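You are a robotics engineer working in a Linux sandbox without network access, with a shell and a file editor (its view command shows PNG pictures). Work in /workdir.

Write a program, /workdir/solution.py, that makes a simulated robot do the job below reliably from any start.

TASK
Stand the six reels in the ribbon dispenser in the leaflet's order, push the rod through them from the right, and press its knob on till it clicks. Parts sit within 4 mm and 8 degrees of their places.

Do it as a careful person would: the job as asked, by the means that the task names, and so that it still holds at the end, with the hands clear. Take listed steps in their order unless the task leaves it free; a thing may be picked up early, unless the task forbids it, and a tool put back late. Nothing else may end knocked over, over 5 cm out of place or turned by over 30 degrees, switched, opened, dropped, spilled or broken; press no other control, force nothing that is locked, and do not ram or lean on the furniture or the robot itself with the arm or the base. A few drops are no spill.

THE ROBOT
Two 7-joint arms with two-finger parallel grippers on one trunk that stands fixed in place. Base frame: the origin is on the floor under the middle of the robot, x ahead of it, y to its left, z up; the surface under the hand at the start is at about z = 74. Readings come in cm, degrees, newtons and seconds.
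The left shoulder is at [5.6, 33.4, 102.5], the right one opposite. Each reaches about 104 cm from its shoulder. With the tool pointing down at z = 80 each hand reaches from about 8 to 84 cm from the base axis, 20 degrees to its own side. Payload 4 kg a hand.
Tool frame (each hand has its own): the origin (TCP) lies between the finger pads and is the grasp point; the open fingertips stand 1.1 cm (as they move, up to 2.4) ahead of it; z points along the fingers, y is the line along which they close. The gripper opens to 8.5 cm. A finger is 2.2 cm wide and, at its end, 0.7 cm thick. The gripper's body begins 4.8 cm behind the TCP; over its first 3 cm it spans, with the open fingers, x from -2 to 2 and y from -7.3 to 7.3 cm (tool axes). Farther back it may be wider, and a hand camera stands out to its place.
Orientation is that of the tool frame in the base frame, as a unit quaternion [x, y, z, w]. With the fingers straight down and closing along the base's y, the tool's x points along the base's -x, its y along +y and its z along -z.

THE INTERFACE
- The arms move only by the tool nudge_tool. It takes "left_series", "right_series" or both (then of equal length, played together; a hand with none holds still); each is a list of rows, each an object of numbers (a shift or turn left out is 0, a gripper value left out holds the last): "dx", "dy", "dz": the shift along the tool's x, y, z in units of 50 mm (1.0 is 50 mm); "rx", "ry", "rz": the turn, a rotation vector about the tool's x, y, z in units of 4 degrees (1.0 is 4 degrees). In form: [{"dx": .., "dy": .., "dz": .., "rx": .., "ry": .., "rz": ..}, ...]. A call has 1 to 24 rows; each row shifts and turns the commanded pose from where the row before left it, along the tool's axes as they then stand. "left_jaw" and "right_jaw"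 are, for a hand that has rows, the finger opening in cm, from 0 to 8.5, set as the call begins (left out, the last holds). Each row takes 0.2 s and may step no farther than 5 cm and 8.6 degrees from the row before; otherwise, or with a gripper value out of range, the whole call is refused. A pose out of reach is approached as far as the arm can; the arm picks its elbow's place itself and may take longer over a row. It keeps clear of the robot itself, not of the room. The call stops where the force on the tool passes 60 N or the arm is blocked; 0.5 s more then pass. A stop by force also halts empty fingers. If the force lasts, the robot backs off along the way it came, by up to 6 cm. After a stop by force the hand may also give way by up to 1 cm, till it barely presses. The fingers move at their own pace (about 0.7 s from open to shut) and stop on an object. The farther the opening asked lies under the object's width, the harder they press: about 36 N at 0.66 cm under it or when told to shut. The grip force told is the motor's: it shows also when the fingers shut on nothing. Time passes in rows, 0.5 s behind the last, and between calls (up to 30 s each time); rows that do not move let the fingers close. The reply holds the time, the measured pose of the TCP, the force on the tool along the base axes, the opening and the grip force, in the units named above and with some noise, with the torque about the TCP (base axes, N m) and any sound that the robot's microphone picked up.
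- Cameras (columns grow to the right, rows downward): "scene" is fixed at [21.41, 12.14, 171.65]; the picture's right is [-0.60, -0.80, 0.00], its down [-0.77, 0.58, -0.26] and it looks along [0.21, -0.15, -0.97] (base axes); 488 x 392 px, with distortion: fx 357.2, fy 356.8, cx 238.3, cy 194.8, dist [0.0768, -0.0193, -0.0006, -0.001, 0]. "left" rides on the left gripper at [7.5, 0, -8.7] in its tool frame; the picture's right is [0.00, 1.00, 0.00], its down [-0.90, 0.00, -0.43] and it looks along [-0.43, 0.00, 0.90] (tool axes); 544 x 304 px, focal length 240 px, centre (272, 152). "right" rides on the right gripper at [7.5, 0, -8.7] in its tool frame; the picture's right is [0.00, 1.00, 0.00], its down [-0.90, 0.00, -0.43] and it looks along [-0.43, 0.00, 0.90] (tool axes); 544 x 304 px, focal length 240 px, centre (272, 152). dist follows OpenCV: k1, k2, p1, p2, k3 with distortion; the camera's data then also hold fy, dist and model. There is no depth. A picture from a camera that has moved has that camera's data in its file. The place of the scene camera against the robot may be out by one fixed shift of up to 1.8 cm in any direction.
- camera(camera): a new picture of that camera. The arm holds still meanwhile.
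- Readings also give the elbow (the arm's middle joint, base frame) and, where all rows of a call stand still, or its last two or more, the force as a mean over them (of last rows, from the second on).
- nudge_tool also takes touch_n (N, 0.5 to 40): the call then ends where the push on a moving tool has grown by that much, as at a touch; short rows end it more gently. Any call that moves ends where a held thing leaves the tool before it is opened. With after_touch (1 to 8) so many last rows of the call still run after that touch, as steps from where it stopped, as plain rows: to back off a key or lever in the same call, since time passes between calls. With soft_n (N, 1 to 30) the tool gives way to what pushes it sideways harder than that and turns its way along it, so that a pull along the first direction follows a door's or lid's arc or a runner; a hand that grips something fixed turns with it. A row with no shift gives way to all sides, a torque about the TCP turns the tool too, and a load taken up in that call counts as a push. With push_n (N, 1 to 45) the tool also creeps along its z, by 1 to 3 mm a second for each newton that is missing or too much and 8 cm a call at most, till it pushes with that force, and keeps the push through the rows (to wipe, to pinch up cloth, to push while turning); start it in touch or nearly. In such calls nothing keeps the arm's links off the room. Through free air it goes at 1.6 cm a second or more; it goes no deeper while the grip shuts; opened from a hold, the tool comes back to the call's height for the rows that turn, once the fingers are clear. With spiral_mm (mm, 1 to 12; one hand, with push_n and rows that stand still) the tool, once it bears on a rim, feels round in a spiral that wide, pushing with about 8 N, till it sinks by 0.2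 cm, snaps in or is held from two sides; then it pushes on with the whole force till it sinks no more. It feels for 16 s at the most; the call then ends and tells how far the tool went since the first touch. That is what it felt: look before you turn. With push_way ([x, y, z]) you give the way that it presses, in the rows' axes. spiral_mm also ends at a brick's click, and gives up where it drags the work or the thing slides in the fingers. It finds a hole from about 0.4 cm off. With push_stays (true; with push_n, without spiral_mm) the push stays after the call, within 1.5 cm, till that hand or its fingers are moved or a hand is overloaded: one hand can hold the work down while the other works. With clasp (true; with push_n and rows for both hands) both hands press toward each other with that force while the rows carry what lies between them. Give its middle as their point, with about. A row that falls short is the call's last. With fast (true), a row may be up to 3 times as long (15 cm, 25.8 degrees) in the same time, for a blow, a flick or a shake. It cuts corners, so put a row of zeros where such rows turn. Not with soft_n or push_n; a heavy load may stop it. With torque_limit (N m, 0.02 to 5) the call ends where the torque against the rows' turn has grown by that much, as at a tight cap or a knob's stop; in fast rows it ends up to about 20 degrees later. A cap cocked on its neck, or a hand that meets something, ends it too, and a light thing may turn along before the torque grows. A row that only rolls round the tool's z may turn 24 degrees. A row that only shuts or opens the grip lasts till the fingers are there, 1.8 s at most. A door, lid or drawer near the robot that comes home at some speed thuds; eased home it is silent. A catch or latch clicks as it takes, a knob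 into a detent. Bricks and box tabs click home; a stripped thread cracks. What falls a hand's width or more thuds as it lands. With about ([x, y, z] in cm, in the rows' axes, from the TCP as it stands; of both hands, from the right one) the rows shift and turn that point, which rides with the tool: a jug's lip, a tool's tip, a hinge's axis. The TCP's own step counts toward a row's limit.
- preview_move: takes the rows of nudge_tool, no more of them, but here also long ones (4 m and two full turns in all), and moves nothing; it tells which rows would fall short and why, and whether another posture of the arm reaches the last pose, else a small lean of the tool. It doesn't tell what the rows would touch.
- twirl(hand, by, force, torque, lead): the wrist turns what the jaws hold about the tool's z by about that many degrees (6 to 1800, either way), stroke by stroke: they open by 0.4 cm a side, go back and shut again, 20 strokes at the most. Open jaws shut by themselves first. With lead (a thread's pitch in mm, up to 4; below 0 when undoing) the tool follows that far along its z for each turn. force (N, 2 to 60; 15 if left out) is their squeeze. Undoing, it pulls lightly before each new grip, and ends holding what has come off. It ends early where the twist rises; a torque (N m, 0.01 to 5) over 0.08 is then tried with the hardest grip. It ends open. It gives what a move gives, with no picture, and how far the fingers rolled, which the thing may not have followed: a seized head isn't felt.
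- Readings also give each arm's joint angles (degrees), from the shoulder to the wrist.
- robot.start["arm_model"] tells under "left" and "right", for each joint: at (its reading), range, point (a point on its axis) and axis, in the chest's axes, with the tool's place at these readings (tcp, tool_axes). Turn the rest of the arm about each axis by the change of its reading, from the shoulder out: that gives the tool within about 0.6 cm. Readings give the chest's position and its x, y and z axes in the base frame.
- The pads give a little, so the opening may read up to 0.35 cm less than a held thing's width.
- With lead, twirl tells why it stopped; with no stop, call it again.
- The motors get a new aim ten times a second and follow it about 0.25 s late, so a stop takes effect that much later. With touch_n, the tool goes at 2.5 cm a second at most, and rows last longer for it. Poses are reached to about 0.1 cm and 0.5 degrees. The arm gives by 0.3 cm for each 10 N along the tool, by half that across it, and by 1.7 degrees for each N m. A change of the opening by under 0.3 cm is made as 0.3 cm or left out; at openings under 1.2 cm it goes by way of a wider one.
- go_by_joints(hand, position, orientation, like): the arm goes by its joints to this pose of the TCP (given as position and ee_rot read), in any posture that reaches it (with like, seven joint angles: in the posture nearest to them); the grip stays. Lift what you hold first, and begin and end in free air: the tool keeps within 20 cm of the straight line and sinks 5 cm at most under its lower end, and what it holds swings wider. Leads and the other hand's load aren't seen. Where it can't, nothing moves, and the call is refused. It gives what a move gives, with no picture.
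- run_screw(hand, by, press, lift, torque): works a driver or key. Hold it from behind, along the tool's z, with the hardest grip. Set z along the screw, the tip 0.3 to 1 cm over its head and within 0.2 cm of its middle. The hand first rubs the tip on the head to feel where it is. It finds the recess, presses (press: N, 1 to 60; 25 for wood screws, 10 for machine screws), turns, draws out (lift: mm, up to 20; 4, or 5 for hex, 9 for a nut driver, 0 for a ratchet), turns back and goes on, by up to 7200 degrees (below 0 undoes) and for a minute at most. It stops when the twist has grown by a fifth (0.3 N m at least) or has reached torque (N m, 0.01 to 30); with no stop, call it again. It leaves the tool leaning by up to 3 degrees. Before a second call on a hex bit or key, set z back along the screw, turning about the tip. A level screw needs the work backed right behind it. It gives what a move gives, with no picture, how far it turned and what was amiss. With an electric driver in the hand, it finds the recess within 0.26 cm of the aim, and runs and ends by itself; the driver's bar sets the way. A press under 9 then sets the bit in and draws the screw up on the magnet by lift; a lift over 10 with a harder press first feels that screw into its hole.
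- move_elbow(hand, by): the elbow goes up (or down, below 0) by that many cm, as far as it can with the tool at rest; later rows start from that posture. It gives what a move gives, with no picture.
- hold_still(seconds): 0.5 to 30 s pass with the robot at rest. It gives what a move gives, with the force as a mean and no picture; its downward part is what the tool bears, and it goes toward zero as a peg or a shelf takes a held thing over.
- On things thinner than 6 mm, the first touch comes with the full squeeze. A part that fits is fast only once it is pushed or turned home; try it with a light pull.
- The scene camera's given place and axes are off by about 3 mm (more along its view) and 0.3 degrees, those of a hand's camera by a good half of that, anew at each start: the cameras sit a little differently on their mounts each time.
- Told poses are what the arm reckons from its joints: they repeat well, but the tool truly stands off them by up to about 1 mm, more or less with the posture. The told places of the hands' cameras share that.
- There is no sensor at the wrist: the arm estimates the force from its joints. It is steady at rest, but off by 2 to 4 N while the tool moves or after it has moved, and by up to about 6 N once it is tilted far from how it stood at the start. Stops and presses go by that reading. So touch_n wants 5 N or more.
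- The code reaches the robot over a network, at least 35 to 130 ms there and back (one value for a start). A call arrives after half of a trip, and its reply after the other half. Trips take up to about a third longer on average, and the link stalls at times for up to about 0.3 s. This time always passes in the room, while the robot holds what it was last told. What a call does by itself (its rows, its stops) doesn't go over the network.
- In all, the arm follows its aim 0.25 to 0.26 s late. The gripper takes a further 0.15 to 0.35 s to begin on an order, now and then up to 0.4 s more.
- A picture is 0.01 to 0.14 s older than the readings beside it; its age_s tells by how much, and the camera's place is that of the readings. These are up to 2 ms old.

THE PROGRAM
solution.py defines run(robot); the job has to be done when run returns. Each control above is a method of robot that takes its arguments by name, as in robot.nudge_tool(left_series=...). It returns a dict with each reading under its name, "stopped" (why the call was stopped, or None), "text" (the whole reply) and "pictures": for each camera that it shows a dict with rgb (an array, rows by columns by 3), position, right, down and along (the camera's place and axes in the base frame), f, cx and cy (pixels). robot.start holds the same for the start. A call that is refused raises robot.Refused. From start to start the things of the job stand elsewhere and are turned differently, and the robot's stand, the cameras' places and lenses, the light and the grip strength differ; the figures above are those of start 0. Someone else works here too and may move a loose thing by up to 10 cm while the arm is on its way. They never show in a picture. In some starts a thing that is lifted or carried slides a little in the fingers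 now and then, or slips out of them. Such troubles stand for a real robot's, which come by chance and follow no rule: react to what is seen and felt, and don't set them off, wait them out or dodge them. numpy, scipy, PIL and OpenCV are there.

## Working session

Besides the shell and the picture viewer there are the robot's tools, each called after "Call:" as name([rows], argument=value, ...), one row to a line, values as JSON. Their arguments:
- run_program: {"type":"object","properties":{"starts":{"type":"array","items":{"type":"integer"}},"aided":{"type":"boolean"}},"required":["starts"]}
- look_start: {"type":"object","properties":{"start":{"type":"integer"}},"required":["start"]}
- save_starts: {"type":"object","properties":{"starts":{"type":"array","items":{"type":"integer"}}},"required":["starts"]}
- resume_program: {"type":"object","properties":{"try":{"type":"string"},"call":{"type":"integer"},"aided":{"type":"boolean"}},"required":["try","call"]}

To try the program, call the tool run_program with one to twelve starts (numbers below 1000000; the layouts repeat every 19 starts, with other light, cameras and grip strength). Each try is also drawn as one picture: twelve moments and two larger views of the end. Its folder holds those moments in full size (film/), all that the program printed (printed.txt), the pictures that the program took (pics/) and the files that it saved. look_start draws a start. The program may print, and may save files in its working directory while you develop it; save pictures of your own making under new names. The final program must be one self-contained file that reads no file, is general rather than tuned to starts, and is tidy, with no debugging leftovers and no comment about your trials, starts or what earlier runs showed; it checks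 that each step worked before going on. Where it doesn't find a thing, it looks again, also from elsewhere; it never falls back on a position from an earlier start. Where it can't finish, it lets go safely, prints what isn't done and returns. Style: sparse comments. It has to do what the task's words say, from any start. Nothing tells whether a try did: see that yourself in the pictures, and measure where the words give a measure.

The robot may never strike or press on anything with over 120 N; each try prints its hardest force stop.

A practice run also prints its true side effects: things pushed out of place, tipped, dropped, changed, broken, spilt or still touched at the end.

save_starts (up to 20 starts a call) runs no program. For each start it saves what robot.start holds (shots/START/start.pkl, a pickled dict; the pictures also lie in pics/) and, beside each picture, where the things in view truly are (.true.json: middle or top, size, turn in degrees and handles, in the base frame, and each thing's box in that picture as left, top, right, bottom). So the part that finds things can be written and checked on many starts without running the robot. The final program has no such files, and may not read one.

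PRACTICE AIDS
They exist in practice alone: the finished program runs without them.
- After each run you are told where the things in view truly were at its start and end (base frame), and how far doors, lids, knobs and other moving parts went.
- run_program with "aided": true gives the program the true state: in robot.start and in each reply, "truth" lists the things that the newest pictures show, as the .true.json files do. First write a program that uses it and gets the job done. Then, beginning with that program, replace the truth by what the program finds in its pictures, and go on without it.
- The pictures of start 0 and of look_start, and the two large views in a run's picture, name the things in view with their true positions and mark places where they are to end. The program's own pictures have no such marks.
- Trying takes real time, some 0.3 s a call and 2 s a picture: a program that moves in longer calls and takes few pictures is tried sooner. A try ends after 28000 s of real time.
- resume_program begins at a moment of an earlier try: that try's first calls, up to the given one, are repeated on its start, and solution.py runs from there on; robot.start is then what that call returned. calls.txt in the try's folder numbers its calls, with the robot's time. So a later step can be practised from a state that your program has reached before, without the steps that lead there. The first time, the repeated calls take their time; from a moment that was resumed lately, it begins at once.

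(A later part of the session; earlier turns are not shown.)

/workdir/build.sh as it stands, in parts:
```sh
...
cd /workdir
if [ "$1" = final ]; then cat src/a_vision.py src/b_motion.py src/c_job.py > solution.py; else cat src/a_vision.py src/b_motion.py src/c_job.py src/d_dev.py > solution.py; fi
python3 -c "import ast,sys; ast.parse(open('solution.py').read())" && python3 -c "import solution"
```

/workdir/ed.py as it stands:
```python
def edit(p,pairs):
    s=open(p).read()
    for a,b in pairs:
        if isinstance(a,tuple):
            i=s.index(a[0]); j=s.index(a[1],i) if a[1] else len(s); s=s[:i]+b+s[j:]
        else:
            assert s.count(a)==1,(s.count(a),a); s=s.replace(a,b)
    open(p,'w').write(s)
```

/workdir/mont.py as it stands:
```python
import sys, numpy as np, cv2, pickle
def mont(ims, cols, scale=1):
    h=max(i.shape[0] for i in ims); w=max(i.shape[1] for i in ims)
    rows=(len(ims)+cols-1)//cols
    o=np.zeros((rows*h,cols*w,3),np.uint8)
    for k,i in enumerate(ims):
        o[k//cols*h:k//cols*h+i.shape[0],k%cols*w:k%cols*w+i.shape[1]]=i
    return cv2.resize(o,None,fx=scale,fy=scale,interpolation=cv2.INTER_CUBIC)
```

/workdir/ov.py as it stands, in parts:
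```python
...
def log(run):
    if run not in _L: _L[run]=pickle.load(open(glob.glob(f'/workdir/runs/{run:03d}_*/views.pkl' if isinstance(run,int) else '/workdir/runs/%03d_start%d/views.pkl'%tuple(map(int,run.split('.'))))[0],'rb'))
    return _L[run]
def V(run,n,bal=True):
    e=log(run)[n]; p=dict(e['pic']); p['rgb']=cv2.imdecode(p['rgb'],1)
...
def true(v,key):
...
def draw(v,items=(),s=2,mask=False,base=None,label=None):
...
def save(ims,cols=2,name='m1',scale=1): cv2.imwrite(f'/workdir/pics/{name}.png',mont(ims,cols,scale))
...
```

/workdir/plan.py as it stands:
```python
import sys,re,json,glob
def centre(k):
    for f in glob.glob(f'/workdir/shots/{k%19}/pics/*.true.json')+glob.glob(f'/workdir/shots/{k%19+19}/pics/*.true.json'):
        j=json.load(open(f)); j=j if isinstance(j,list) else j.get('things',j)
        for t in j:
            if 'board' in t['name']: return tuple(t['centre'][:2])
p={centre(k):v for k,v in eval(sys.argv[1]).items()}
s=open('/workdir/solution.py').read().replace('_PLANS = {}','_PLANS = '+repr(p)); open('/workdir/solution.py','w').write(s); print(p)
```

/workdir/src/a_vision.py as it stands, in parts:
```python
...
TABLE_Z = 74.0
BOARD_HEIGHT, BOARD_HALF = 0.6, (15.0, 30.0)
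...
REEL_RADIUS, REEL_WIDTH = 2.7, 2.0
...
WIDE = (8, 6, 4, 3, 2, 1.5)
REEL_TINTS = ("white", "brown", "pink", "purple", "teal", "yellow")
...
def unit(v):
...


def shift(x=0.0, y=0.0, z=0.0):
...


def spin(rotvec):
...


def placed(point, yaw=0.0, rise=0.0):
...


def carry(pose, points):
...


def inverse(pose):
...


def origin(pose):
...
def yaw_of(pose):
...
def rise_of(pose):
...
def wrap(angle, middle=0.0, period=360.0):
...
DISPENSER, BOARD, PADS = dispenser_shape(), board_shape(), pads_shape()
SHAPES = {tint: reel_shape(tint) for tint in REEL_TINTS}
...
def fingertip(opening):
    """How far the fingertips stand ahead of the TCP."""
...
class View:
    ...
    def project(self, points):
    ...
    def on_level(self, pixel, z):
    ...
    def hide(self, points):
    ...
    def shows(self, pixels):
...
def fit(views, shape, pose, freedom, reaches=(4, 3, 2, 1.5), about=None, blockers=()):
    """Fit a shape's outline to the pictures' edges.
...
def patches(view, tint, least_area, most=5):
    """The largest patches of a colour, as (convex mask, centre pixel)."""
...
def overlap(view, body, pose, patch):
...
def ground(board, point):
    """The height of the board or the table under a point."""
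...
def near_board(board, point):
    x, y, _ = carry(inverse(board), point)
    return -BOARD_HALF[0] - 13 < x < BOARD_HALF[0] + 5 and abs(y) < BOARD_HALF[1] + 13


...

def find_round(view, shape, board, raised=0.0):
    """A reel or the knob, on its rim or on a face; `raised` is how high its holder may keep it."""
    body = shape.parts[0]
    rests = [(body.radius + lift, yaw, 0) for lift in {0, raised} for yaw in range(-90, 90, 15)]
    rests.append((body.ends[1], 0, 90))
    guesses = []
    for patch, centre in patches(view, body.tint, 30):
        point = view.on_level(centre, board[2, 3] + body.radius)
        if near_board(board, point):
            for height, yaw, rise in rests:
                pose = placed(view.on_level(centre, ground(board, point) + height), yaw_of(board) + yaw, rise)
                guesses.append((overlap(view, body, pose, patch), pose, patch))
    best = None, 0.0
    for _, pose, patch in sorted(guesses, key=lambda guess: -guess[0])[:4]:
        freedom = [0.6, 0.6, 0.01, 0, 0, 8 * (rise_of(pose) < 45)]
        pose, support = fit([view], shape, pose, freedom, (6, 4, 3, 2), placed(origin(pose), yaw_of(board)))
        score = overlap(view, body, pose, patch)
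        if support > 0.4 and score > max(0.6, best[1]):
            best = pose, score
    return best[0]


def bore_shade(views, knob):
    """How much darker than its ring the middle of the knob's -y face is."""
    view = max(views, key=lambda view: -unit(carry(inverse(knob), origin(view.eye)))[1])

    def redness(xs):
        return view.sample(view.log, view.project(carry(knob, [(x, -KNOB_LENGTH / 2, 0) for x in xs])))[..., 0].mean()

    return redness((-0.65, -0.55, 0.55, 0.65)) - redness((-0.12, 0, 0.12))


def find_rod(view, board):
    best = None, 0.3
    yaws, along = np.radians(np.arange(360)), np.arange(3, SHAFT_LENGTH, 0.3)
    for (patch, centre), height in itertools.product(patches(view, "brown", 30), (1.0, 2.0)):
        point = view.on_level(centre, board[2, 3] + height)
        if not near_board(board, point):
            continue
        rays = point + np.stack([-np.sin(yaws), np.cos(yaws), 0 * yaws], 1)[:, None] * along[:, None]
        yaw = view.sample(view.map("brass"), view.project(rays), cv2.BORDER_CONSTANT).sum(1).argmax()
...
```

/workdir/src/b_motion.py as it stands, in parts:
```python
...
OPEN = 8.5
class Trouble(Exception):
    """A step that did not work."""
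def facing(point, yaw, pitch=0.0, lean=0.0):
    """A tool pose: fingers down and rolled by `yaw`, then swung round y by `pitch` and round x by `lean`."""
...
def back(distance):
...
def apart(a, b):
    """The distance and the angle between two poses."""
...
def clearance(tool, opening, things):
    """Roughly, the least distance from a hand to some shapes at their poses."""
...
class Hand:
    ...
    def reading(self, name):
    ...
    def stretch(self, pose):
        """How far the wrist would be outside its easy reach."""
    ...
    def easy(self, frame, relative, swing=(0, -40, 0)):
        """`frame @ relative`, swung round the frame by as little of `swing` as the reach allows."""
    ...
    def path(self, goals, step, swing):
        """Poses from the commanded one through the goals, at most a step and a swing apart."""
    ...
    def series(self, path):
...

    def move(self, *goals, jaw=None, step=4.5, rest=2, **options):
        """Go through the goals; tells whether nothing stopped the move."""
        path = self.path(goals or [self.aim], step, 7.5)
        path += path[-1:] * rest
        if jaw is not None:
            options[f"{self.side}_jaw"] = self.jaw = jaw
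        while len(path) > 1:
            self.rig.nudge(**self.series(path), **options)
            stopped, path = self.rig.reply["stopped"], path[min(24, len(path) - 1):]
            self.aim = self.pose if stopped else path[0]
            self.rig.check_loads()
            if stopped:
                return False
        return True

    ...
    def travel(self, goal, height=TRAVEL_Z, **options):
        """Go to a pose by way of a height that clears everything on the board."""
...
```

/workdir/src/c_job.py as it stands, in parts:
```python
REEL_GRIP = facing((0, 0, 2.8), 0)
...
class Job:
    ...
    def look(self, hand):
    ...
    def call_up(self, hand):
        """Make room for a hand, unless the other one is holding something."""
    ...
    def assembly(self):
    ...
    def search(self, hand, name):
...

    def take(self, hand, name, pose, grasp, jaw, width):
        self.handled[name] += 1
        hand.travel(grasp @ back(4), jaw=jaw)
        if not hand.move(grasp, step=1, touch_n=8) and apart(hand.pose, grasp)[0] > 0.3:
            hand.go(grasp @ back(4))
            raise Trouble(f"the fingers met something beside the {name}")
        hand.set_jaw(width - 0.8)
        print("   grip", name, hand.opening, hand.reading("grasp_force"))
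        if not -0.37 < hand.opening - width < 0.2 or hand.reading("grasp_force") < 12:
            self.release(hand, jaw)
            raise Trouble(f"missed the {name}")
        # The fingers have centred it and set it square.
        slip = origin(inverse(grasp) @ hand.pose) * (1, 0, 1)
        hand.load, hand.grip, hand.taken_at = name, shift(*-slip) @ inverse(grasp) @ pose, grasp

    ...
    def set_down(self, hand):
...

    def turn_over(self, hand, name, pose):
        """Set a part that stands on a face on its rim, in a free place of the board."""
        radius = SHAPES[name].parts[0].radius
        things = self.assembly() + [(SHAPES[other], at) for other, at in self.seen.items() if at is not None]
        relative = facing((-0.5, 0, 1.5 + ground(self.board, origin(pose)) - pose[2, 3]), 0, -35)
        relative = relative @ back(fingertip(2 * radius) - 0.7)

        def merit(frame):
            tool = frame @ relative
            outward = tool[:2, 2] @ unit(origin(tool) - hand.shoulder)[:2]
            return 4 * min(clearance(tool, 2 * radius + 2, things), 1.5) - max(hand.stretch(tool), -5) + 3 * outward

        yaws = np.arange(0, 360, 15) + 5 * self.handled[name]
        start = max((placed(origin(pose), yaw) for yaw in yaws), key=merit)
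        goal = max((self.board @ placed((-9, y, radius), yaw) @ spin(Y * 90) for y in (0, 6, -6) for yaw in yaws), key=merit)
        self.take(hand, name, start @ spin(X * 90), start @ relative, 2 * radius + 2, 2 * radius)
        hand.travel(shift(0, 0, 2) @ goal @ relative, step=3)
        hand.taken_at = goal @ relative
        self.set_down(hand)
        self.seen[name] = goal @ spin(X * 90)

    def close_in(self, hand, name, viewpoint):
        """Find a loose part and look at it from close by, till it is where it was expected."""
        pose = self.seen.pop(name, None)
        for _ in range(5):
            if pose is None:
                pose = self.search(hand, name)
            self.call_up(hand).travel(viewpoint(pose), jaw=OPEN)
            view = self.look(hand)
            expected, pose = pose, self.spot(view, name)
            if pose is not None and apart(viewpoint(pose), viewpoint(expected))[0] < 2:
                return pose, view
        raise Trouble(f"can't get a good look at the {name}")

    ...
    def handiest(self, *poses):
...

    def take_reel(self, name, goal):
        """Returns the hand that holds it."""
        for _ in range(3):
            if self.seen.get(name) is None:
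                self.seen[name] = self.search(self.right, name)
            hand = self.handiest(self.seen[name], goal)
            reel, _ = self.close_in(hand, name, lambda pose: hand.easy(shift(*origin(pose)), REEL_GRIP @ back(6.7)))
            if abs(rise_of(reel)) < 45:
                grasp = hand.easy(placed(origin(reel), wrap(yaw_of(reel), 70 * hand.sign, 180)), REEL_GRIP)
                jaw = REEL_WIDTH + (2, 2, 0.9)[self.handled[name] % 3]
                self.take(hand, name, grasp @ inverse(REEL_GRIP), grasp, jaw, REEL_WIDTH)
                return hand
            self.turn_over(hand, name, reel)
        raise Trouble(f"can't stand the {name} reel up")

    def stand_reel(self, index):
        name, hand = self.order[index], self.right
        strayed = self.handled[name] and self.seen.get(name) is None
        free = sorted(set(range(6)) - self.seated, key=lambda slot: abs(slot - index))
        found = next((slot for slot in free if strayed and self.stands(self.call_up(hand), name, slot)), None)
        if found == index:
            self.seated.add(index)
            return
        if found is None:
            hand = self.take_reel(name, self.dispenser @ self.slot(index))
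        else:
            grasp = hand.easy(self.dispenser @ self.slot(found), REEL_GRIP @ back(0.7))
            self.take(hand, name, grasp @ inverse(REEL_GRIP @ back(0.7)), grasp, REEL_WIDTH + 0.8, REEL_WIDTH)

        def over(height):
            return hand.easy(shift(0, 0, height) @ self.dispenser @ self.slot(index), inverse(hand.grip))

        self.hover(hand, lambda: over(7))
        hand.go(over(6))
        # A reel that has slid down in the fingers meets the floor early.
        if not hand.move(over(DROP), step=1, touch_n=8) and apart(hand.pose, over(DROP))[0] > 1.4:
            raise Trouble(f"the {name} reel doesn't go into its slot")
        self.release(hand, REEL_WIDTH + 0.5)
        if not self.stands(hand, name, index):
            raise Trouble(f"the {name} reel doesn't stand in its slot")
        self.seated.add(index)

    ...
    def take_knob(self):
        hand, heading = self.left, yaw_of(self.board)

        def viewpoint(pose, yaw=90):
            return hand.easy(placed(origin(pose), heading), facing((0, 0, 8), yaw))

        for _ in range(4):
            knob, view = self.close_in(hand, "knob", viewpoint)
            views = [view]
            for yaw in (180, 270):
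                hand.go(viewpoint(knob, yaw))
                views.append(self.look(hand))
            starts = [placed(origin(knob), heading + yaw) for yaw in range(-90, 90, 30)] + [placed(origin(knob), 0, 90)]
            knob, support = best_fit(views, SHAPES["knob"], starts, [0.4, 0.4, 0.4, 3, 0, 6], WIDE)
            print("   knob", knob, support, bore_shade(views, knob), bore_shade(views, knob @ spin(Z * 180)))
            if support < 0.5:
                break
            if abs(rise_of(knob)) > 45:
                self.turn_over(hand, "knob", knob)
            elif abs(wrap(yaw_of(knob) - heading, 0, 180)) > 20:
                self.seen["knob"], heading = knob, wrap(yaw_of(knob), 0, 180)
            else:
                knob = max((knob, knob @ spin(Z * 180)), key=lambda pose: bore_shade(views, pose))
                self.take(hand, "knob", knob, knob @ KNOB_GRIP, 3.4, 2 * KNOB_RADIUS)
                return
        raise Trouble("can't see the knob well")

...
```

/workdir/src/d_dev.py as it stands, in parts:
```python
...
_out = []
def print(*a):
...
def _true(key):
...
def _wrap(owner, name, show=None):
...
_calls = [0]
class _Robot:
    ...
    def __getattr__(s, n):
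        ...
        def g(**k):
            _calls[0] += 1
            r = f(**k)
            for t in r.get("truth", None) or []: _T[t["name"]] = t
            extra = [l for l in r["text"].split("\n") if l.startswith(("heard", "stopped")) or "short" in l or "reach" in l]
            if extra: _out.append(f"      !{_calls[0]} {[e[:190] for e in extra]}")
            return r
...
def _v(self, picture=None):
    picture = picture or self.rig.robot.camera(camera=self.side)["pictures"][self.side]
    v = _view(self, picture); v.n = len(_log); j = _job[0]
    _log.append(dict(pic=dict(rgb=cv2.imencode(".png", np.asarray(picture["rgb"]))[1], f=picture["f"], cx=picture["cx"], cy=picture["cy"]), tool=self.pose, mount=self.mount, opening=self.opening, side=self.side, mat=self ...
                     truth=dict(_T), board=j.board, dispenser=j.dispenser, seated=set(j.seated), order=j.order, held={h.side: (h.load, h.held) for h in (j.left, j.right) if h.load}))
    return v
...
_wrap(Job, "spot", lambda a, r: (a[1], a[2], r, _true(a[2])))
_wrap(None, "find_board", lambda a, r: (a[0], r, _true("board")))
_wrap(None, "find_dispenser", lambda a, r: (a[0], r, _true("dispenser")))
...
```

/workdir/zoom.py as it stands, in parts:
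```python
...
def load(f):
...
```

View /workdir/pics/m1.png

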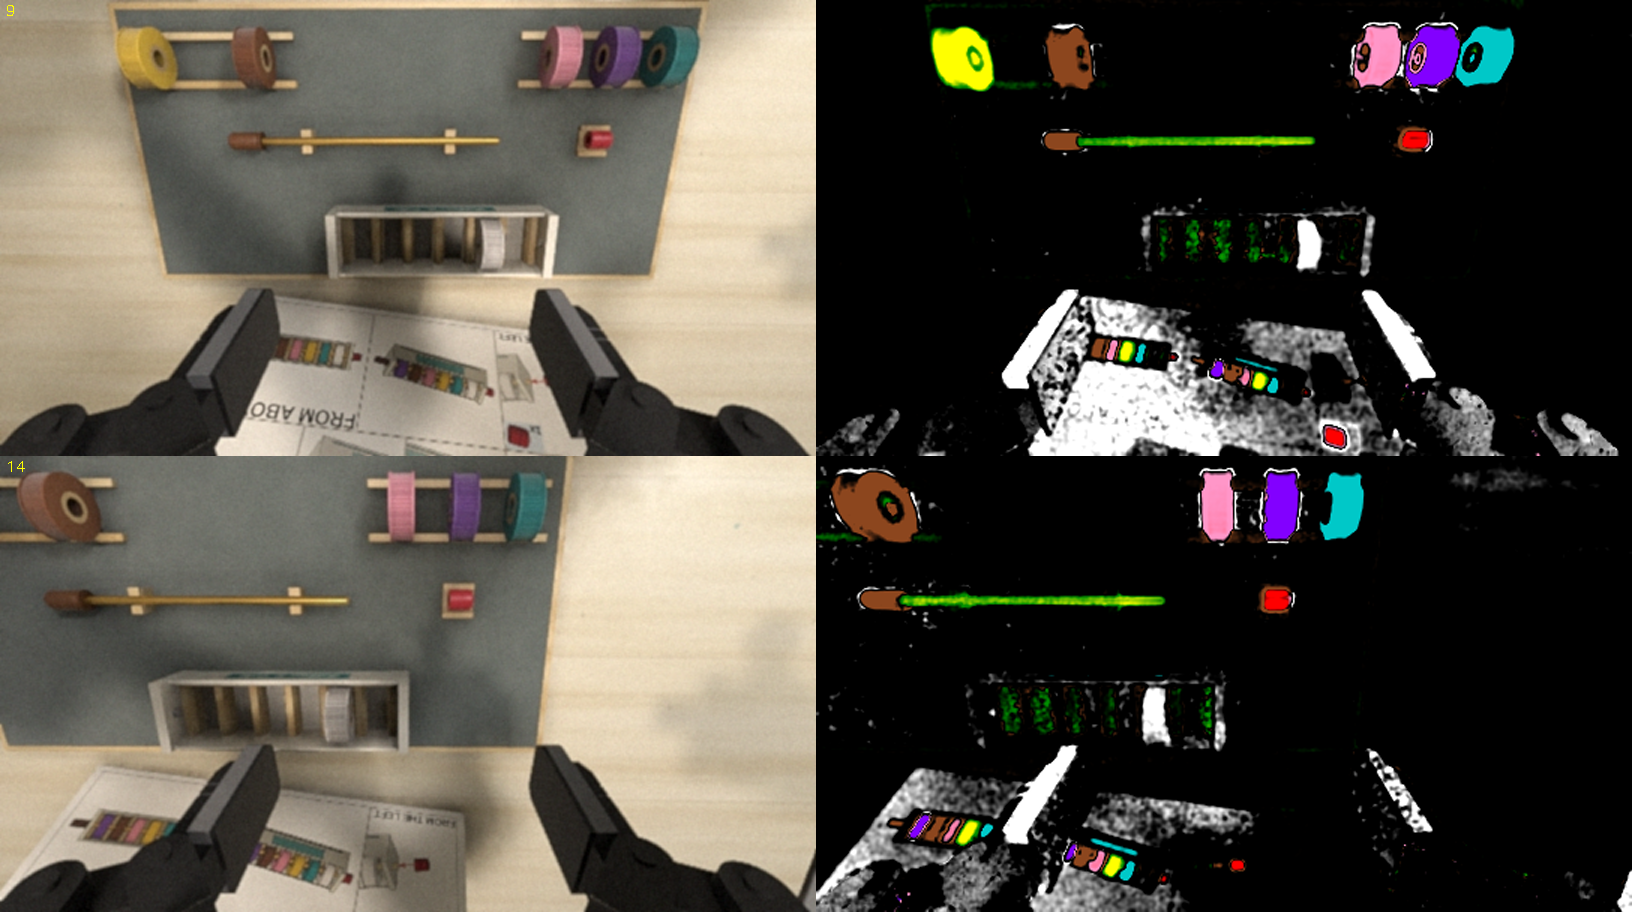

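```bash
cd /workdir && cp -r src src_v3 && cat > e1.py <<'EOF'
from ed import edit
edit('src/a_vision.py',[
("x < BOARD_HALF[0] + 5 and","x < BOARD_HALF[0] + 2 and"),
(('def find_round(','def bore_shade('),'''def find_round(view, shape, board, raised=0.0):
    """A reel or the knob: on its rim, on a face or leaning; `raised` is how high its holder may keep it."""
    body = shape.parts[0]
    rests = [(body.radius + lift, yaw, 0) for lift in {0, raised} for yaw in range(-90, 90, 15)]
    rests += [(body.ends[1], 0, 90)] + [(0.7 * (body.radius + body.ends[1]), yaw, 45) for yaw in range(0, 360, 30)]
    guesses = []
    for patch, centre in patches(view, body.tint, 30):
        point = view.on_level(centre, board[2, 3] + body.radius)
        if near_board(board, point):
            for height, yaw, rise in rests:
                pose = placed(view.on_level(centre, ground(board, point) + height), yaw_of(board) + yaw, rise)
                guesses.append((overlap(view, body, pose, patch) - 0.1 * (rise == 45), rise, pose, patch))
    best = None, 0.0
    for _, rise, pose, patch in sorted(guesses, key=lambda guess: -guess[0])[:5]:
        freedom = [0.6, 0.6, 0.01, 8 * (rise == 45), 0, 8 * (rise < 90)]
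        pose, support = fit([view], shape, pose, freedom, (6, 4, 3, 2), placed(origin(pose), yaw_of(pose)))
        score = overlap(view, body, pose, patch) - 0.1 * (rise == 45)
        if support > 0.4 and score > max(0.6, best[1]):
            best = pose, score
    return best[0]


def find_fallen(views, shape, point):
    """A reel that lies anyhow near a point, from pictures taken from several sides."""
    body, found = shape.parts[0], []
    for view in views:
        near = [item for item in patches(view, body.tint, 200) if np.linalg.norm(view.on_level(item[1], point[2]) - point) < 4]
        found += [(view, *item) for item in near[:1]]
    if len(found) < 2:
        return None
    sights = [unit(view.on_level(centre, 0) - origin(view.eye)) for view, _, centre in found]
    across = [np.eye(3) - np.outer(sight, sight) for sight in sights]
    point = np.linalg.solve(sum(across), sum(a @ origin(view.eye) for a, (view, *_) in zip(across, found)))

    def score(pose):
        return np.mean([overlap(view, body, pose, patch) for view, patch, _ in found])

    starts = [placed(point, yaw, rise) for yaw in range(0, 360, 20) for rise in (5, 25, 45, 65, 82)]
    starts = sorted(starts, key=score)[-6:]
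    pose = max((fit(views, shape, start, [0.6, 0.6, 0.6, 8, 0, 8], (10, *WIDE))[0] for start in starts), key=score)
    return pose if score(pose) > 0.65 else None


'''),
])
EOF
python3 e1.py && cat > t20.py <<'EOF'
from ov import *
import glob,sys
# compare find_round old/new over the logged views
old={}
exec(compile(''.join(open(f'/workdir/src_v3/{n}.py').read() for n in ('a_vision',)),'old','exec'),old)
n=0;diff=0
for f in sorted(glob.glob('runs/01[89]_start*/views.pkl'))[:int(sys.argv[1])]:
    r=f.split('/')[1]; r=f"{int(r[:3])}.{r.split('start')[1]}"
    for k,e in enumerate(log(r)):
        if e['board'] is None or e['dispenser'] is None or e['held']: continue
        v=V(r,k); v.hide(carry(e['dispenser'], np.vstack([s.corners for s in DISPENSER.solids])))
        for name in (*REEL_TINTS,'knob'):
            t=true(v,name if name=='knob' else name+' ')
            if t is None: continue
            px=v.project(np.array([t['centre']]))
            if not v.shows(px)[0]: continue
            a=old['find_round'](v,SHAPES[name],e['board'],0.6*(name=='knob')); b=find_round(v,SHAPES[name],e['board'],0.6*(name=='knob'))
            n+=1
            if (a is None)!=(b is None) or a is not None and (apart(a,b)[0]>0.15 or abs(rise_of(a)-rise_of(b))>3):
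                diff+=1
                print(r,k,name,None if a is None else (origin(a),round(rise_of(a))),None if b is None else (origin(b),round(rise_of(b))),t['centre'],px[0].round())
print(n,diff)
EOF
time python3 t20.py 5 | tail -50
```

```text
18.16 12 knob (array([52.62,  6.15, 75.57]), 0) (array([52.68,  6.19, 76.17]), 0) [52.8, 6.3, 76.2] [253.   9.]
117 1
real	0m5.830s
user	0m5.902s
sys	0m0.137s
```

```bash
cd /workdir && grep -rh -m2 -A6 "preview" runs/*/printed.txt 2>/dev/null | head -20; cat > e2.py <<'EOF'
from ed import edit
edit('src/b_motion.py',[
('''    def move(self, *goals''','''    def reaches(self, *goals):
        try:
            return "every row is in reach" in self.rig.robot.preview_move(**self.series(self.path(goals, 25, 45)))["text"]
        except self.rig.robot.Refused:
            return False

    def move(self, *goals'''),
])
edit('src/c_job.py',[
('''    def take(self, hand, name, pose, grasp, jaw, width):''','''    def take(self, hand, name, pose, grasp, jaw, width, spare=0.2):'''),
("hand.opening - width < 0.2 or","hand.opening - width < spare or"),
(('    def turn_over(','    def close_in('),'''    def turn_over(self, name, pose):
        """Set a part that leans or lies on a face on its rim, in a free place of the board."""
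        radius = SHAPES[name].parts[0].radius
        jaw, floor = 2 * radius + 2, ground(self.board, origin(pose)) - pose[2, 3]
        things = self.assembly() + [(SHAPES[other], at) for other, at in self.seen.items() if at is not None]
        yaws, grasps = np.arange(0, 360, 10) + 3 * self.handled[name], []

        def merit(hand, tool):
            outward = tool[:2, 2] @ unit(origin(tool) - hand.shoulder)[:2]
            return 4 * min(clearance(tool, jaw, things), 1.5) - max(hand.stretch(tool), -5) + 3 * outward

        for hand, yaw in itertools.product((self.right, self.left), yaws):
            frame = placed(origin(pose), yaw)
            x, skew, z = frame[:3, :3].T @ pose[:3, 1] * np.sign(pose[2, 1])
            turn = np.degrees(np.arctan2(z, x))
            if abs(skew) < 0.15 and turn < 96:
                lean = np.sin(np.radians(0.39 * turn))
                tip = min(0.9 * lean, radius - 1.1), 0, max(-0.8, floor + 0.3 + 1.1 * lean)
                grasp = frame @ facing(tip, 0, -0.39 * turn) @ back(fingertip(2 * radius))
                grasps.append((merit(hand, grasp) - 15 * abs(skew), hand, grasp, spin(Y * turn) @ inverse(frame) @ grasp))
        for _, hand, grasp, relative in sorted(grasps, key=lambda option: -option[0])[:12]:
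            way = [shift(0, 0, 10) @ grasp, grasp @ back(4), grasp, shift(0, 0, 10) @ grasp]
            if not self.call_up(hand).reaches(*way):
                continue
            places = [self.board @ placed((-9, y, radius), yaw) for y in (0, 6, -6) for yaw in yaws[::2]]
            for place in sorted(places, key=lambda place: -merit(hand, place @ relative))[:6]:
                goal = place @ relative
                if hand.reaches(*way, shift(0, 0, 10) @ goal, goal, goal @ back(4.5)):
                    self.take(hand, name, pose, grasp, jaw, 2 * radius, spare=0.45)
                    hand.travel(shift(0, 0, 2) @ goal, height=TABLE_Z + 13, step=3)
                    hand.taken_at = goal
                    self.set_down(hand)
                    self.seen[name] = place @ spin(Z * 90)
                    return
        raise Trouble(f"can't reach the fallen {name}")

'''),
(('    def take_reel(','    def stand_reel('),'''    def survey(self, hand, name, point):
        """The pose of a reel that may have fallen, or None."""
        views = []
        for yaw in (0, 90, 180):
            self.call_up(hand).travel(hand.easy(shift(*point), facing((0, 0, 10.5), yaw * hand.sign)), jaw=OPEN)
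            views.append(self.look(hand))
        return find_fallen(views, SHAPES[name], point)

    def take_reel(self, name, goal):
        """Returns the hand that holds it."""
        for _ in range(4):
            if self.seen.get(name) is None:
                self.seen[name] = self.search(self.right, name)
            hand = self.handiest(self.seen[name], goal)
            if self.handled[name] or abs(rise_of(self.seen[name])) > 30:
                reel = self.survey(hand, name, origin(self.seen.pop(name)))
            else:
                reel, _ = self.close_in(hand, name, lambda pose: hand.easy(shift(*origin(pose)), REEL_GRIP @ back(6.7)))
                if abs(rise_of(reel)) > 12:
                    reel = self.survey(hand, name, origin(reel))
            if reel is not None and abs(rise_of(reel)) > 12:
                self.turn_over(name, reel)
            elif reel is not None:
                grasp = hand.easy(placed(origin(reel), wrap(yaw_of(reel), 70 * hand.sign, 180)), REEL_GRIP)
                jaw = REEL_WIDTH + (2, 2, 0.9)[self.handled[name] % 3]
                self.take(hand, name, grasp @ inverse(REEL_GRIP), grasp, jaw, REEL_WIDTH)
                return hand
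        raise Trouble(f"can't pick the {name} reel up")

'''),
('self.turn_over(hand, "knob", knob)','self.turn_over("knob", knob)'),
])
edit('src/d_dev.py',[
('''_wrap(None, "find_board"''','''_wrap(Job, "survey", lambda a, r: (a[2], r, _true(a[2])))
_wrap(None, "find_board"'''),
('''if l.startswith(("heard", "stopped")) or "short" in l or "reach" in l]''','''if l.startswith(("heard", "stopped")) or "short" in l]'''),
])
EOF
python3 e2.py && ./build.sh && cat runs/025_start11/*.py 2>/dev/null | grep "^_PLANS" ; ls runs/025_start11
```

```text
_PLANS = {(37.5, -16.1): [('white', 2, 1, (0, -3.4, -1)), ('yellow', 3, 0.5, 0), ('brown', 1, 0.3, 80), ('rod', -5.0, 0.3, 'lose'), ('knob', 1, 0.3, (-7, -6, -6))], (48.0, -12.9): [('teal', 1, 0.3, 90), ('rod', 11.0, 1, 'lose'), ('knob', 1, 0.5, 90)], (49.0, -4.1): [('dispenser', 1, 0.2, 0), ('purple', 1, 0.6, 0), ('rod', -11.0, 0.1, 'lose'), ('knob', 1, 0.5, -90)]}
calls.txt
film
film.png
log.txt
pics
printed.txt
solution.py
views.pkl
```

```bash
cd /workdir && python3 plan.py "{11:[('white', 2, 1, (0, -3.4, -1)), ('yellow', 3, 0.5, 0), ('brown', 1, 0.3, 80), ('rod', -5.0, 0.3, 'lose'), ('knob', 1, 0.3, (-7, -6, -6))], 12: [('teal', 1, 0.3, 90), ('rod', 11.0, 1, 'lose'), ('knob', 1, 0.5, 90)], 6: [('dispenser', 1, 0.2, 0), ('purple', 1, 0.6, 0), ('rod', -11.0, 0.1, 'lose'), ('knob', 1, 0.5, -90)]}"
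```

```text
{(37.5, -16.1): [('white', 2, 1, (0, -3.4, -1)), ('yellow', 3, 0.5, 0), ('brown', 1, 0.3, 80), ('rod', -5.0, 0.3, 'lose'), ('knob', 1, 0.3, (-7, -6, -6))], (48.0, -12.9): [('teal', 1, 0.3, 90), ('rod', 11.0, 1, 'lose'), ('knob', 1, 0.5, 90)], (49.0, -4.1): [('dispenser', 1, 0.2, 0), ('purple', 1, 0.6, 0), ('rod', -11.0, 0.1, 'lose'), ('knob', 1, 0.5, -90)]}
```

Call:
run_program(starts=[11,12,6], aided=true)

```text
start 11: the program ran to its end; ended at 586 s after 329 calls; force stops 0; side effects: none; picture: runs/026_start11/film.png
truly, at the start (base frame, cm): ribbon dispenser middle [46.5, -12.5, 77.3], turned -89.0 degrees; white tulle reel middle [28.3, -36.0, 77.3], turned 1.0 degrees; teal tulle reel middle [27.9, 8.8, 77.3], turned 1.0 degrees; yellow satin reel middle [28.4, -41.2, 77.3], turned 1.0 degrees; pink lace reel middle [28.0, -1.6, 77.3], turned 1.0 degrees; brown velvet reel middle [28.3, -30.8, 77.3], turned 1.0 degrees; purple satin reel middle [27.9, 3.6, 77.3], turned 1.0 degrees; dispenser rod middle [36.0, -20.5, 76.6], turned -179.0 degrees; rod knob middle [35.6, 3.9, 76.2], turned 160.0 degrees; reel project board middle [37.5, -16.1, 75.3], turned -89.0 degrees; dispenser leaflet middle [66.9, -16.3, 87.3], turned -98.0 degrees
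truly, at the end (base frame, cm): ribbon dispenser middle [46.4, -12.7, 77.3], turned -90.0 degrees; white tulle reel middle [46.2, -4.1, 78.4], turned -180.0 degrees; teal tulle reel middle [46.5, -7.5, 78.5], turned 0.0 degrees; yellow satin reel middle [46.3, -11.0, 78.4], turned -180.0 degrees; pink lace reel middle [46.6, -14.4, 78.4], turned 0.0 degrees; brown velvet reel middle [46.5, -17.7, 78.5], turned -180.0 degrees; purple satin reel middle [46.7, -21.1, 78.4], turned 0.0 degrees; dispenser rod middle [46.4, -13.8, 78.4], turned -179.0 degrees; rod knob middle [46.3, 0.2, 78.4], turned -180.0 degrees
22: DROP white [46.43 -7.47 83.38] yaw 0.3 rise -0.0
24: Setback: the white has slipped out of the right hand.
67: DROP yellow [ 46.42 -10.79  82.74] yaw 0.8 rise -0.1
69: Setback: the yellow has slipped out of the right hand.
97: DROP brown [ 28.13 -30.71  85.34] yaw -37.0 rise 77.1
99: Setback: the brown has slipped out of the right hand.
222: DROP rod [ 46.42 -15.69  78.29] yaw 0.8 rise -0.3
224: Setback: emulated loss.
277: DROP knob [28.61 -2.07 76.25] yaw -1.0 rise -2.1
280: Setback: the knob has slipped out of the left hand.
328: Done.
GOOD knob-rod 14.0 cpu 25 views 74 END snapped

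start 12: the program ran to its end; ended at 172 s after 96 calls; force stops 0; side effects: none; picture: runs/026_start12/film.png
truly, at the start (base frame, cm): ribbon dispenser middle [57.1, -9.7, 77.3], turned -91.0 degrees; white tulle reel middle [38.1, -32.5, 77.3], turned -1.0 degrees; teal tulle reel middle [39.3, 12.3, 77.3], turned -1.0 degrees; yellow satin reel middle [38.0, -37.7, 77.3], turned -1.0 degrees; pink lace reel middle [39.0, 1.9, 77.3], turned -1.0 degrees; brown velvet reel middle [38.3, -27.3, 77.3], turned -1.0 degrees; purple satin reel middle [39.1, 7.1, 77.3], turned -1.0 degrees; dispenser rod middle [46.3, -17.3, 76.6], turned 179.0 degrees; rod knob middle [46.8, 7.1, 76.2], turned 158.0 degrees; reel project board middle [48.0, -12.9, 75.3], turned -91.0 degrees; dispenser leaflet middle [81.0, -7.4, 87.3], turned -107.0 degrees
truly, at the end (base frame, cm): ribbon dispenser middle [57.1, -9.7, 77.3], turned -91.0 degrees; white tulle reel middle [57.4, -1.1, 78.5], turned -1.0 degrees; teal tulle reel middle [39.4, 14.3, 76.3], turned 82.0 degrees; yellow satin reel middle [38.0, -37.7, 77.3], turned -1.0 degrees; pink lace reel middle [39.0, 1.9, 77.3], turned -1.0 degrees; brown velvet reel middle [38.3, -27.3, 77.3], turned -1.0 degrees; purple satin reel middle [39.1, 7.1, 77.3], turned -1.0 degrees; dispenser rod middle [46.3, -17.3, 76.6], turned 179.0 degrees; rod knob middle [46.8, 7.1, 76.2], turned 158.0 degrees
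33: DROP teal [39.32 12.06 86.39] yaw -1.3 rise 89.7
35: Setback: the teal has slipped out of the right hand.
48: Setback: the right hand can't reach [39. 15. 86.].
62: Setback: the right hand can't reach [39. 15. 86.].
76: Setback: the right hand can't reach [39. 15. 86.].
90: Setback: the right hand can't reach [39. 15. 86.].
95: Not done: the reel for slot 2, the reel for slot 3, the reel for slot 4, the reel for slot 5, the reel for slot 6, the rod, the knob.
BAD knob-rod 24.41 cpu 13 views 27 END NOT DONE

start 6: the program ran to its end; ended at 369 s after 192 calls; force stops 0; side effects: none; picture: runs/026_start6/film.png
truly, at the start (base frame, cm): ribbon dispenser middle [56.2, -6.8, 77.3], turned 78.0 degrees; white tulle reel middle [39.8, -24.0, 77.3], turned 0.0 degrees; teal tulle reel middle [39.4, 20.8, 77.3], turned 0.0 degrees; yellow satin reel middle [39.8, -29.2, 77.3], turned 0.0 degrees; pink lace reel middle [39.5, 10.4, 77.3], turned 0.0 degrees; brown velvet reel middle [39.7, -18.8, 77.3], turned 0.0 degrees; purple satin reel middle [39.4, 15.6, 77.3], turned 0.0 degrees; dispenser rod middle [47.4, -8.5, 76.6], turned -180.0 degrees; rod knob middle [47.2, 15.9, 76.2], turned 160.0 degrees; reel project board middle [49.0, -4.1, 75.3], turned -90.0 degrees; dispenser leaflet middle [81.3, -3.6, 87.3], turned -78.0 degrees
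truly, at the end (base frame, cm): ribbon dispenser middle [55.5, -7.0, 77.3], turned -90.0 degrees; white tulle reel middle [55.6, 1.4, 78.5], turned 0.0 degrees; teal tulle reel middle [55.5, -1.9, 78.5], turned -180.0 degrees; brown velvet reel middle [55.4, -12.2, 78.5], turned -180.0 degrees; dispenser rod middle [47.4, -8.5, 76.6], turned -180.0 degrees; rod knob middle [47.2, 15.9, 76.2], turned 160.0 degrees
18: DROP dispenser [52.95 -6.87 82.92] yaw -177.7 rise 0.2
20: Setback: the dispenser has slipped out of the right hand.
111: DROP purple [47.44 -0.05 86.23] yaw -0.1 rise 0.2
113: Setback: the purple has slipped out of the right hand.
130: Setback: the fingers met something beside the purple.
148: Setback: the fingers met something beside the purple.
167: Setback: the fingers met something beside the purple.
185: Setback: the fingers met something beside the purple.
191: Not done: the reel for slot 6, the rod, the knob.
BAD knob-rod 24.4 cpu 19 views 46 END NOT DONE
```

```bash
cd /workdir && grep -E "DROP|Setback|survey|turn_over|grip|!" runs/026_start12/log.txt | cut -c1-330 | sed -n 1,14p; grep -E "DROP|Setback|survey|turn_over|grip|!" runs/026_start6/log.txt | cut -c1-230 | tail -22; grep -E "survey|turn_over|grip|knob" runs/026_start11/log.txt | grep -v spot | cut -c1-170
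```

```text
   grip white 2.00 16.70
   grip teal 2.00 20.90
DROP teal [39.32 12.06 86.39] yaw -1.3 rise 89.7
      !34 ['heard: thud']
Setback: the teal has slipped out of the right hand.
      !46 ['right hand out of reach, approached as far as the arm can: row 12 (row 12: joint 7 at its end (1 is at the shoulder); short by 0.0 cm and 3.0 degrees)']
      !47 ['right hand out of reach, approached as far as the arm can: row 1 (row 1: joint 7 at its end (1 is at the shoulder); short by 0.9 cm and 6.0 degrees)']
      !48 ['right hand out of reach, approached as far as the arm can: row 1 (row 1: joint 7 at its end (1 is at the shoulder); short by 0.9 cm and 6.0 degrees)']
Setback: the right hand can't reach [39. 15. 86.].
      !60 ['right hand out of reach, approached as far as the arm can: row 13 (row 13: joint 7 at its end (1 is at the shoulder); short by 0.0 cm and 7.0 degrees)']
      !61 ['right hand out of reach, approached as far as the arm can: row 1 (row 1: joint 7 at its end (1 is at the shoulder); short by 1.0 cm and 6.0 degrees)']
      !62 ['right hand out of reach, approached as far as the arm can: row 1 (row 1: joint 7 at its end (1 is at the shoulder); short by 1.0 cm and 6.0 degrees)']
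Setback: the right hand can't reach [39. 15. 86.].
      !74 ['right hand out of reach, approached as far as the arm can: row 13 (row 13: joint 7 at its end (1 is at the shoulder); short by 0.0 cm and 7.0 degrees)']
   grip yellow 2.00 34.80
   grip pink 2.00 35.50
   grip brown 2.00 34.80
   grip purple 2.00 35.20
DROP purple [47.44 -0.05 86.23] yaw -0.1 rise 0.2
Setback: the purple has slipped out of the right hand.
   survey purple [49.41 -0.9  79.03] yaw -4.4 rise 19.6 TRUE [49.4, -0.9, 79.1] -20.0 71
[125] turn_over purple [49.41 -0.9  79.03] yaw -4.4 rise 19.6
      !129 ["stopped in row 4 (right hand): the force on the tool changed by as much as was asked; the commanded pose now lies on the row's line, as far along as the tool got"]
Setback: the fingers met something beside the purple.
   survey purple [49.41 -0.9  79.06] yaw -4.2 rise 19.7 TRUE [49.4, -0.9, 79.1] -20.0 71
[143] turn_over purple [49.41 -0.9  79.06] yaw -4.2 rise 19.7
      !147 ["stopped in row 4 (right hand): the force on the tool changed by as much as was asked; the commanded pose now lies on the row's line, as far along as the tool got"]
Setback: the fingers met something beside the purple.
   survey purple [49.4  -0.9  79.02] yaw -3.9 rise 19.7 TRUE [49.4, -0.9, 79.1] -20.0 72
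[162] turn_over purple [49.4  -0.9  79.02] yaw -3.9 rise 19.7
      !166 ["stopped in row 5 (right hand): the force on the tool changed by as much as was asked; the commanded pose now lies on the row's line, as far along as the tool got"]
Setback: the fingers met something beside the purple.
   survey purple [49.43 -0.88 79.02] yaw -4.4 rise 18.9 TRUE [49.4, -0.9, 79.1] -20.0 72
[180] turn_over purple [49.43 -0.88 79.02] yaw -4.4 rise 18.9
      !184 ["stopped in row 4 (right hand): the force on the tool changed by as much as was asked; the commanded pose now lies on the row's line, as far along as the tool got"]
Setback: the fingers met something beside the purple.
   grip white 2.00 33.00
   grip white 2.00 32.30
   grip teal 2.00 25.50
   grip yellow 2.00 33.20
   grip pink 2.00 33.30
   grip brown 2.00 33.00
   survey brown [ 28.15 -27.84  76.42] yaw -107.2 rise 74.2 TRUE [28.0, -27.8, 76.3] 79.0 180
[111] turn_over brown [ 28.15 -27.84  76.42] yaw -107.2 rise 74.2
   grip brown 5.36 32.00
   survey brown [ 27.92 -21.8   77.35] yaw -169.0 rise -1.1 TRUE [27.9, -21.8, 77.3] -169.0 90
   grip brown 2.00 33.10
   grip purple 2.00 32.90
   grip rod 1.77 24.90
   grip rod 1.79 25.60
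[265] press_knob
[265] take_knob
   knob [35.6   3.87 76.24] yaw -0.5 rise -2.2 0.87 1.06 0.00
[271] take left knob
   grip knob 1.95 32.30
   knob in hand [0.   0.12 0.15] 0.92
DROP knob [28.61 -2.07 76.25] yaw -1.0 rise -2.1
Setback: the knob has slipped out of the left hand.
[281] press_knob
[281] take_knob
[281] search left knob
   knob [48.77  9.58 75.62] yaw 65.8 rise -0.6 0.88 0.65 -0.03
   knob [48.8   9.55 75.6 ] yaw 67.3 rise -4.5 0.82 0.91 0.03
[297] take left knob
   grip knob 1.95 32.30
   knob in hand [-0.    0.14  0.13] 0.92
   knob in hand [-0.   -0.1   0.16] 0.94
   knob on 0.07 0 0.24 (1.60, 1.30, 0.60)
   inspect the knob [-0.07 -0.04 -0.  ] 0.88
```

```bash
cd /workdir && n=$(grep -m1 -B3 -n "survey purple" runs/026_start6/log.txt | head -1); python3 - <<'EOF'
from ov import *
L=log('26.6'); ks=[k for k,e in enumerate(L) if 113<e['call']<130]; print(ks)
a=[draw(V('26.6',k),s=1,label=k) for k in ks[-3:]]
L=log('26.12'); ks=[k for k,e in enumerate(L) if 35<e['call']<48]; print(ks)
save(a+[draw(V('26.12',k),s=1,label=k) for k in ks[-3:]],3)
EOF
```

```text
[26, 27, 28, 29, 30]
[11, 12, 13, 14]
```

View /workdir/pics/m1.png

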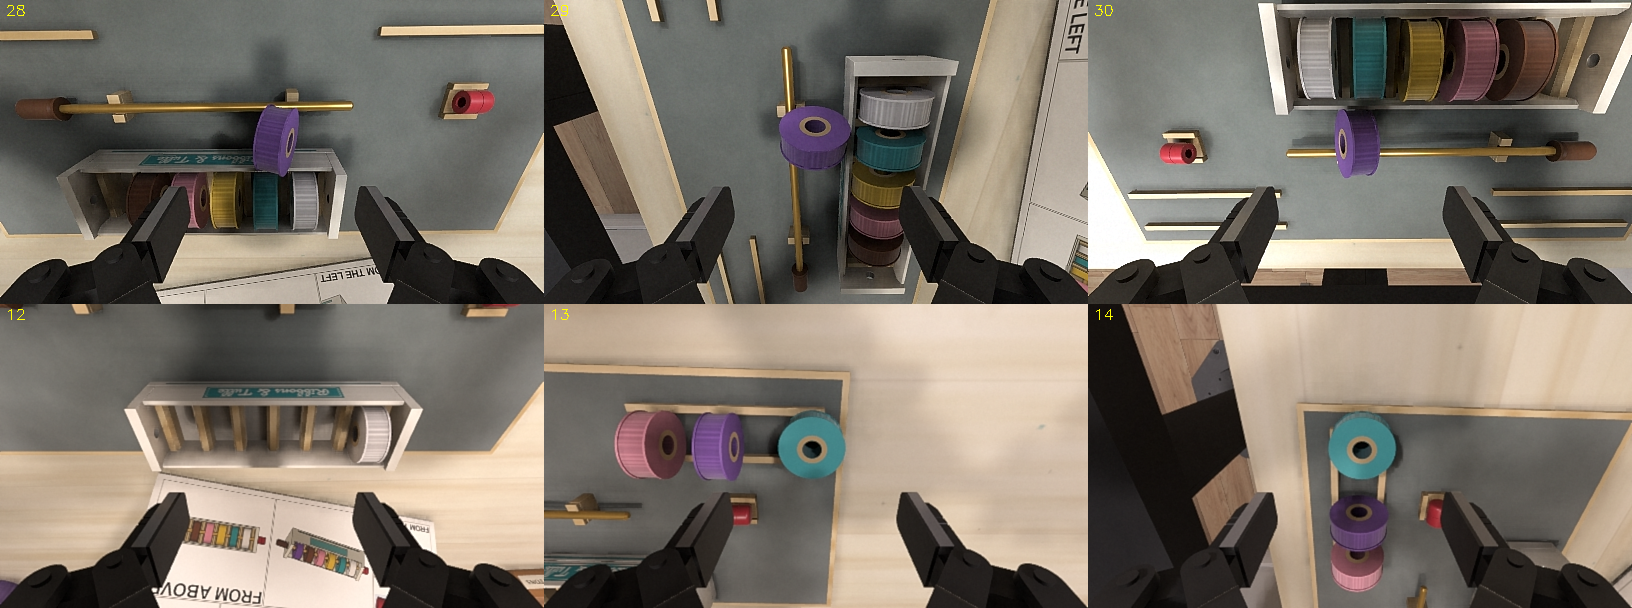

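```bash
cd /workdir && sed -n 40,50p runs/026_start12/calls.txt | cut -c1-260; python3 - <<'EOF'
import pickle
s=pickle.load(open('/workdir/shots/12/start.pkl','rb'))
print(s['arm_model']['right']['range'], s['arm_model']['left']['range'])
EOF
```

```text
40 74.8 s nudge_tool
41 74.9 s camera
42 77.7 s nudge_tool
43 77.8 s camera
44 81.8 s nudge_tool
45 81.8 s camera
46 85.3 s nudge_tool
47 86.1 s nudge_tool
48 86.8 s nudge_tool
49 88.0 s nudge_tool
50 89.2 s nudge_tool
[[-175.0, 175.0], [-126.0, 126.0], [-175.0, 175.0], [2.0, 145.0], [-175.0, 175.0], [-117.0, 117.0], [-175.0, 175.0]] [[-175.0, 175.0], [-126.0, 126.0], [-175.0, 175.0], [2.0, 145.0], [-175.0, 175.0], [-117.0, 117.0], [-175.0, 175.0]]
```

```bash
cd /workdir && cat > e3.py <<'EOF'
from ed import edit
edit('src/c_job.py',[
('''        for yaw in (0, 90, 180):
            self.call_up(hand).travel(hand.easy(shift(*point), facing((0, 0, 10.5), yaw * hand.sign)), jaw=OPEN)
''','''        for y, yaw in ((7, 0), (-7, 0), (0, 90 * hand.sign)):
            self.call_up(hand).travel(hand.easy(shift(*point), facing((0, y, 10.5), yaw)), jaw=OPEN)
'''),
(('''            if reel is not None and abs(rise_of(reel)) > 12:''','''                jaw = REEL_WIDTH + (2, 2'''),'''            if reel is not None and abs(rise_of(reel)) > (35, 50, 15)[self.handled[name] // 2 % 3]:
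                self.turn_over(name, reel)
            elif reel is not None:
                flip = 180 * (abs(wrap(yaw_of(reel) - 70 * hand.sign)) > 90)
                grasp = hand.easy(placed(origin(reel), yaw_of(reel), rise_of(reel)) @ spin(Z * flip), REEL_GRIP)
'''),
])
edit('src/d_dev.py',[
('''            if extra: _out.append(f"      !{_calls[0]} {[e[:190] for e in extra]}")''','''            if extra: _out.append(f"      !{_calls[0]} {[e[:190] for e in extra]} {r.get('left_joint angles')} {r.get('right_joint angles')}")'''),
('''side=self.side, mat=''','''side=self.side, joints=self.reading("joint angles"), mat='''),
])
EOF
python3 e3.py && ./build.sh && python3 plan.py "{12: [('teal', 1, 0.3, 90), ('rod', 11.0, 1, 'lose'), ('knob', 1, 0.5, 90)], 6: [('dispenser', 1, 0.2, 0), ('purple', 1, 0.6, 0), ('rod', -11.0, 0.1, 'lose'), ('knob', 1, 0.5, -90)]}"
```

```text
{(48.0, -12.9): [('teal', 1, 0.3, 90), ('rod', 11.0, 1, 'lose'), ('knob', 1, 0.5, 90)], (49.0, -4.1): [('dispenser', 1, 0.2, 0), ('purple', 1, 0.6, 0), ('rod', -11.0, 0.1, 'lose'), ('knob', 1, 0.5, -90)]}
```

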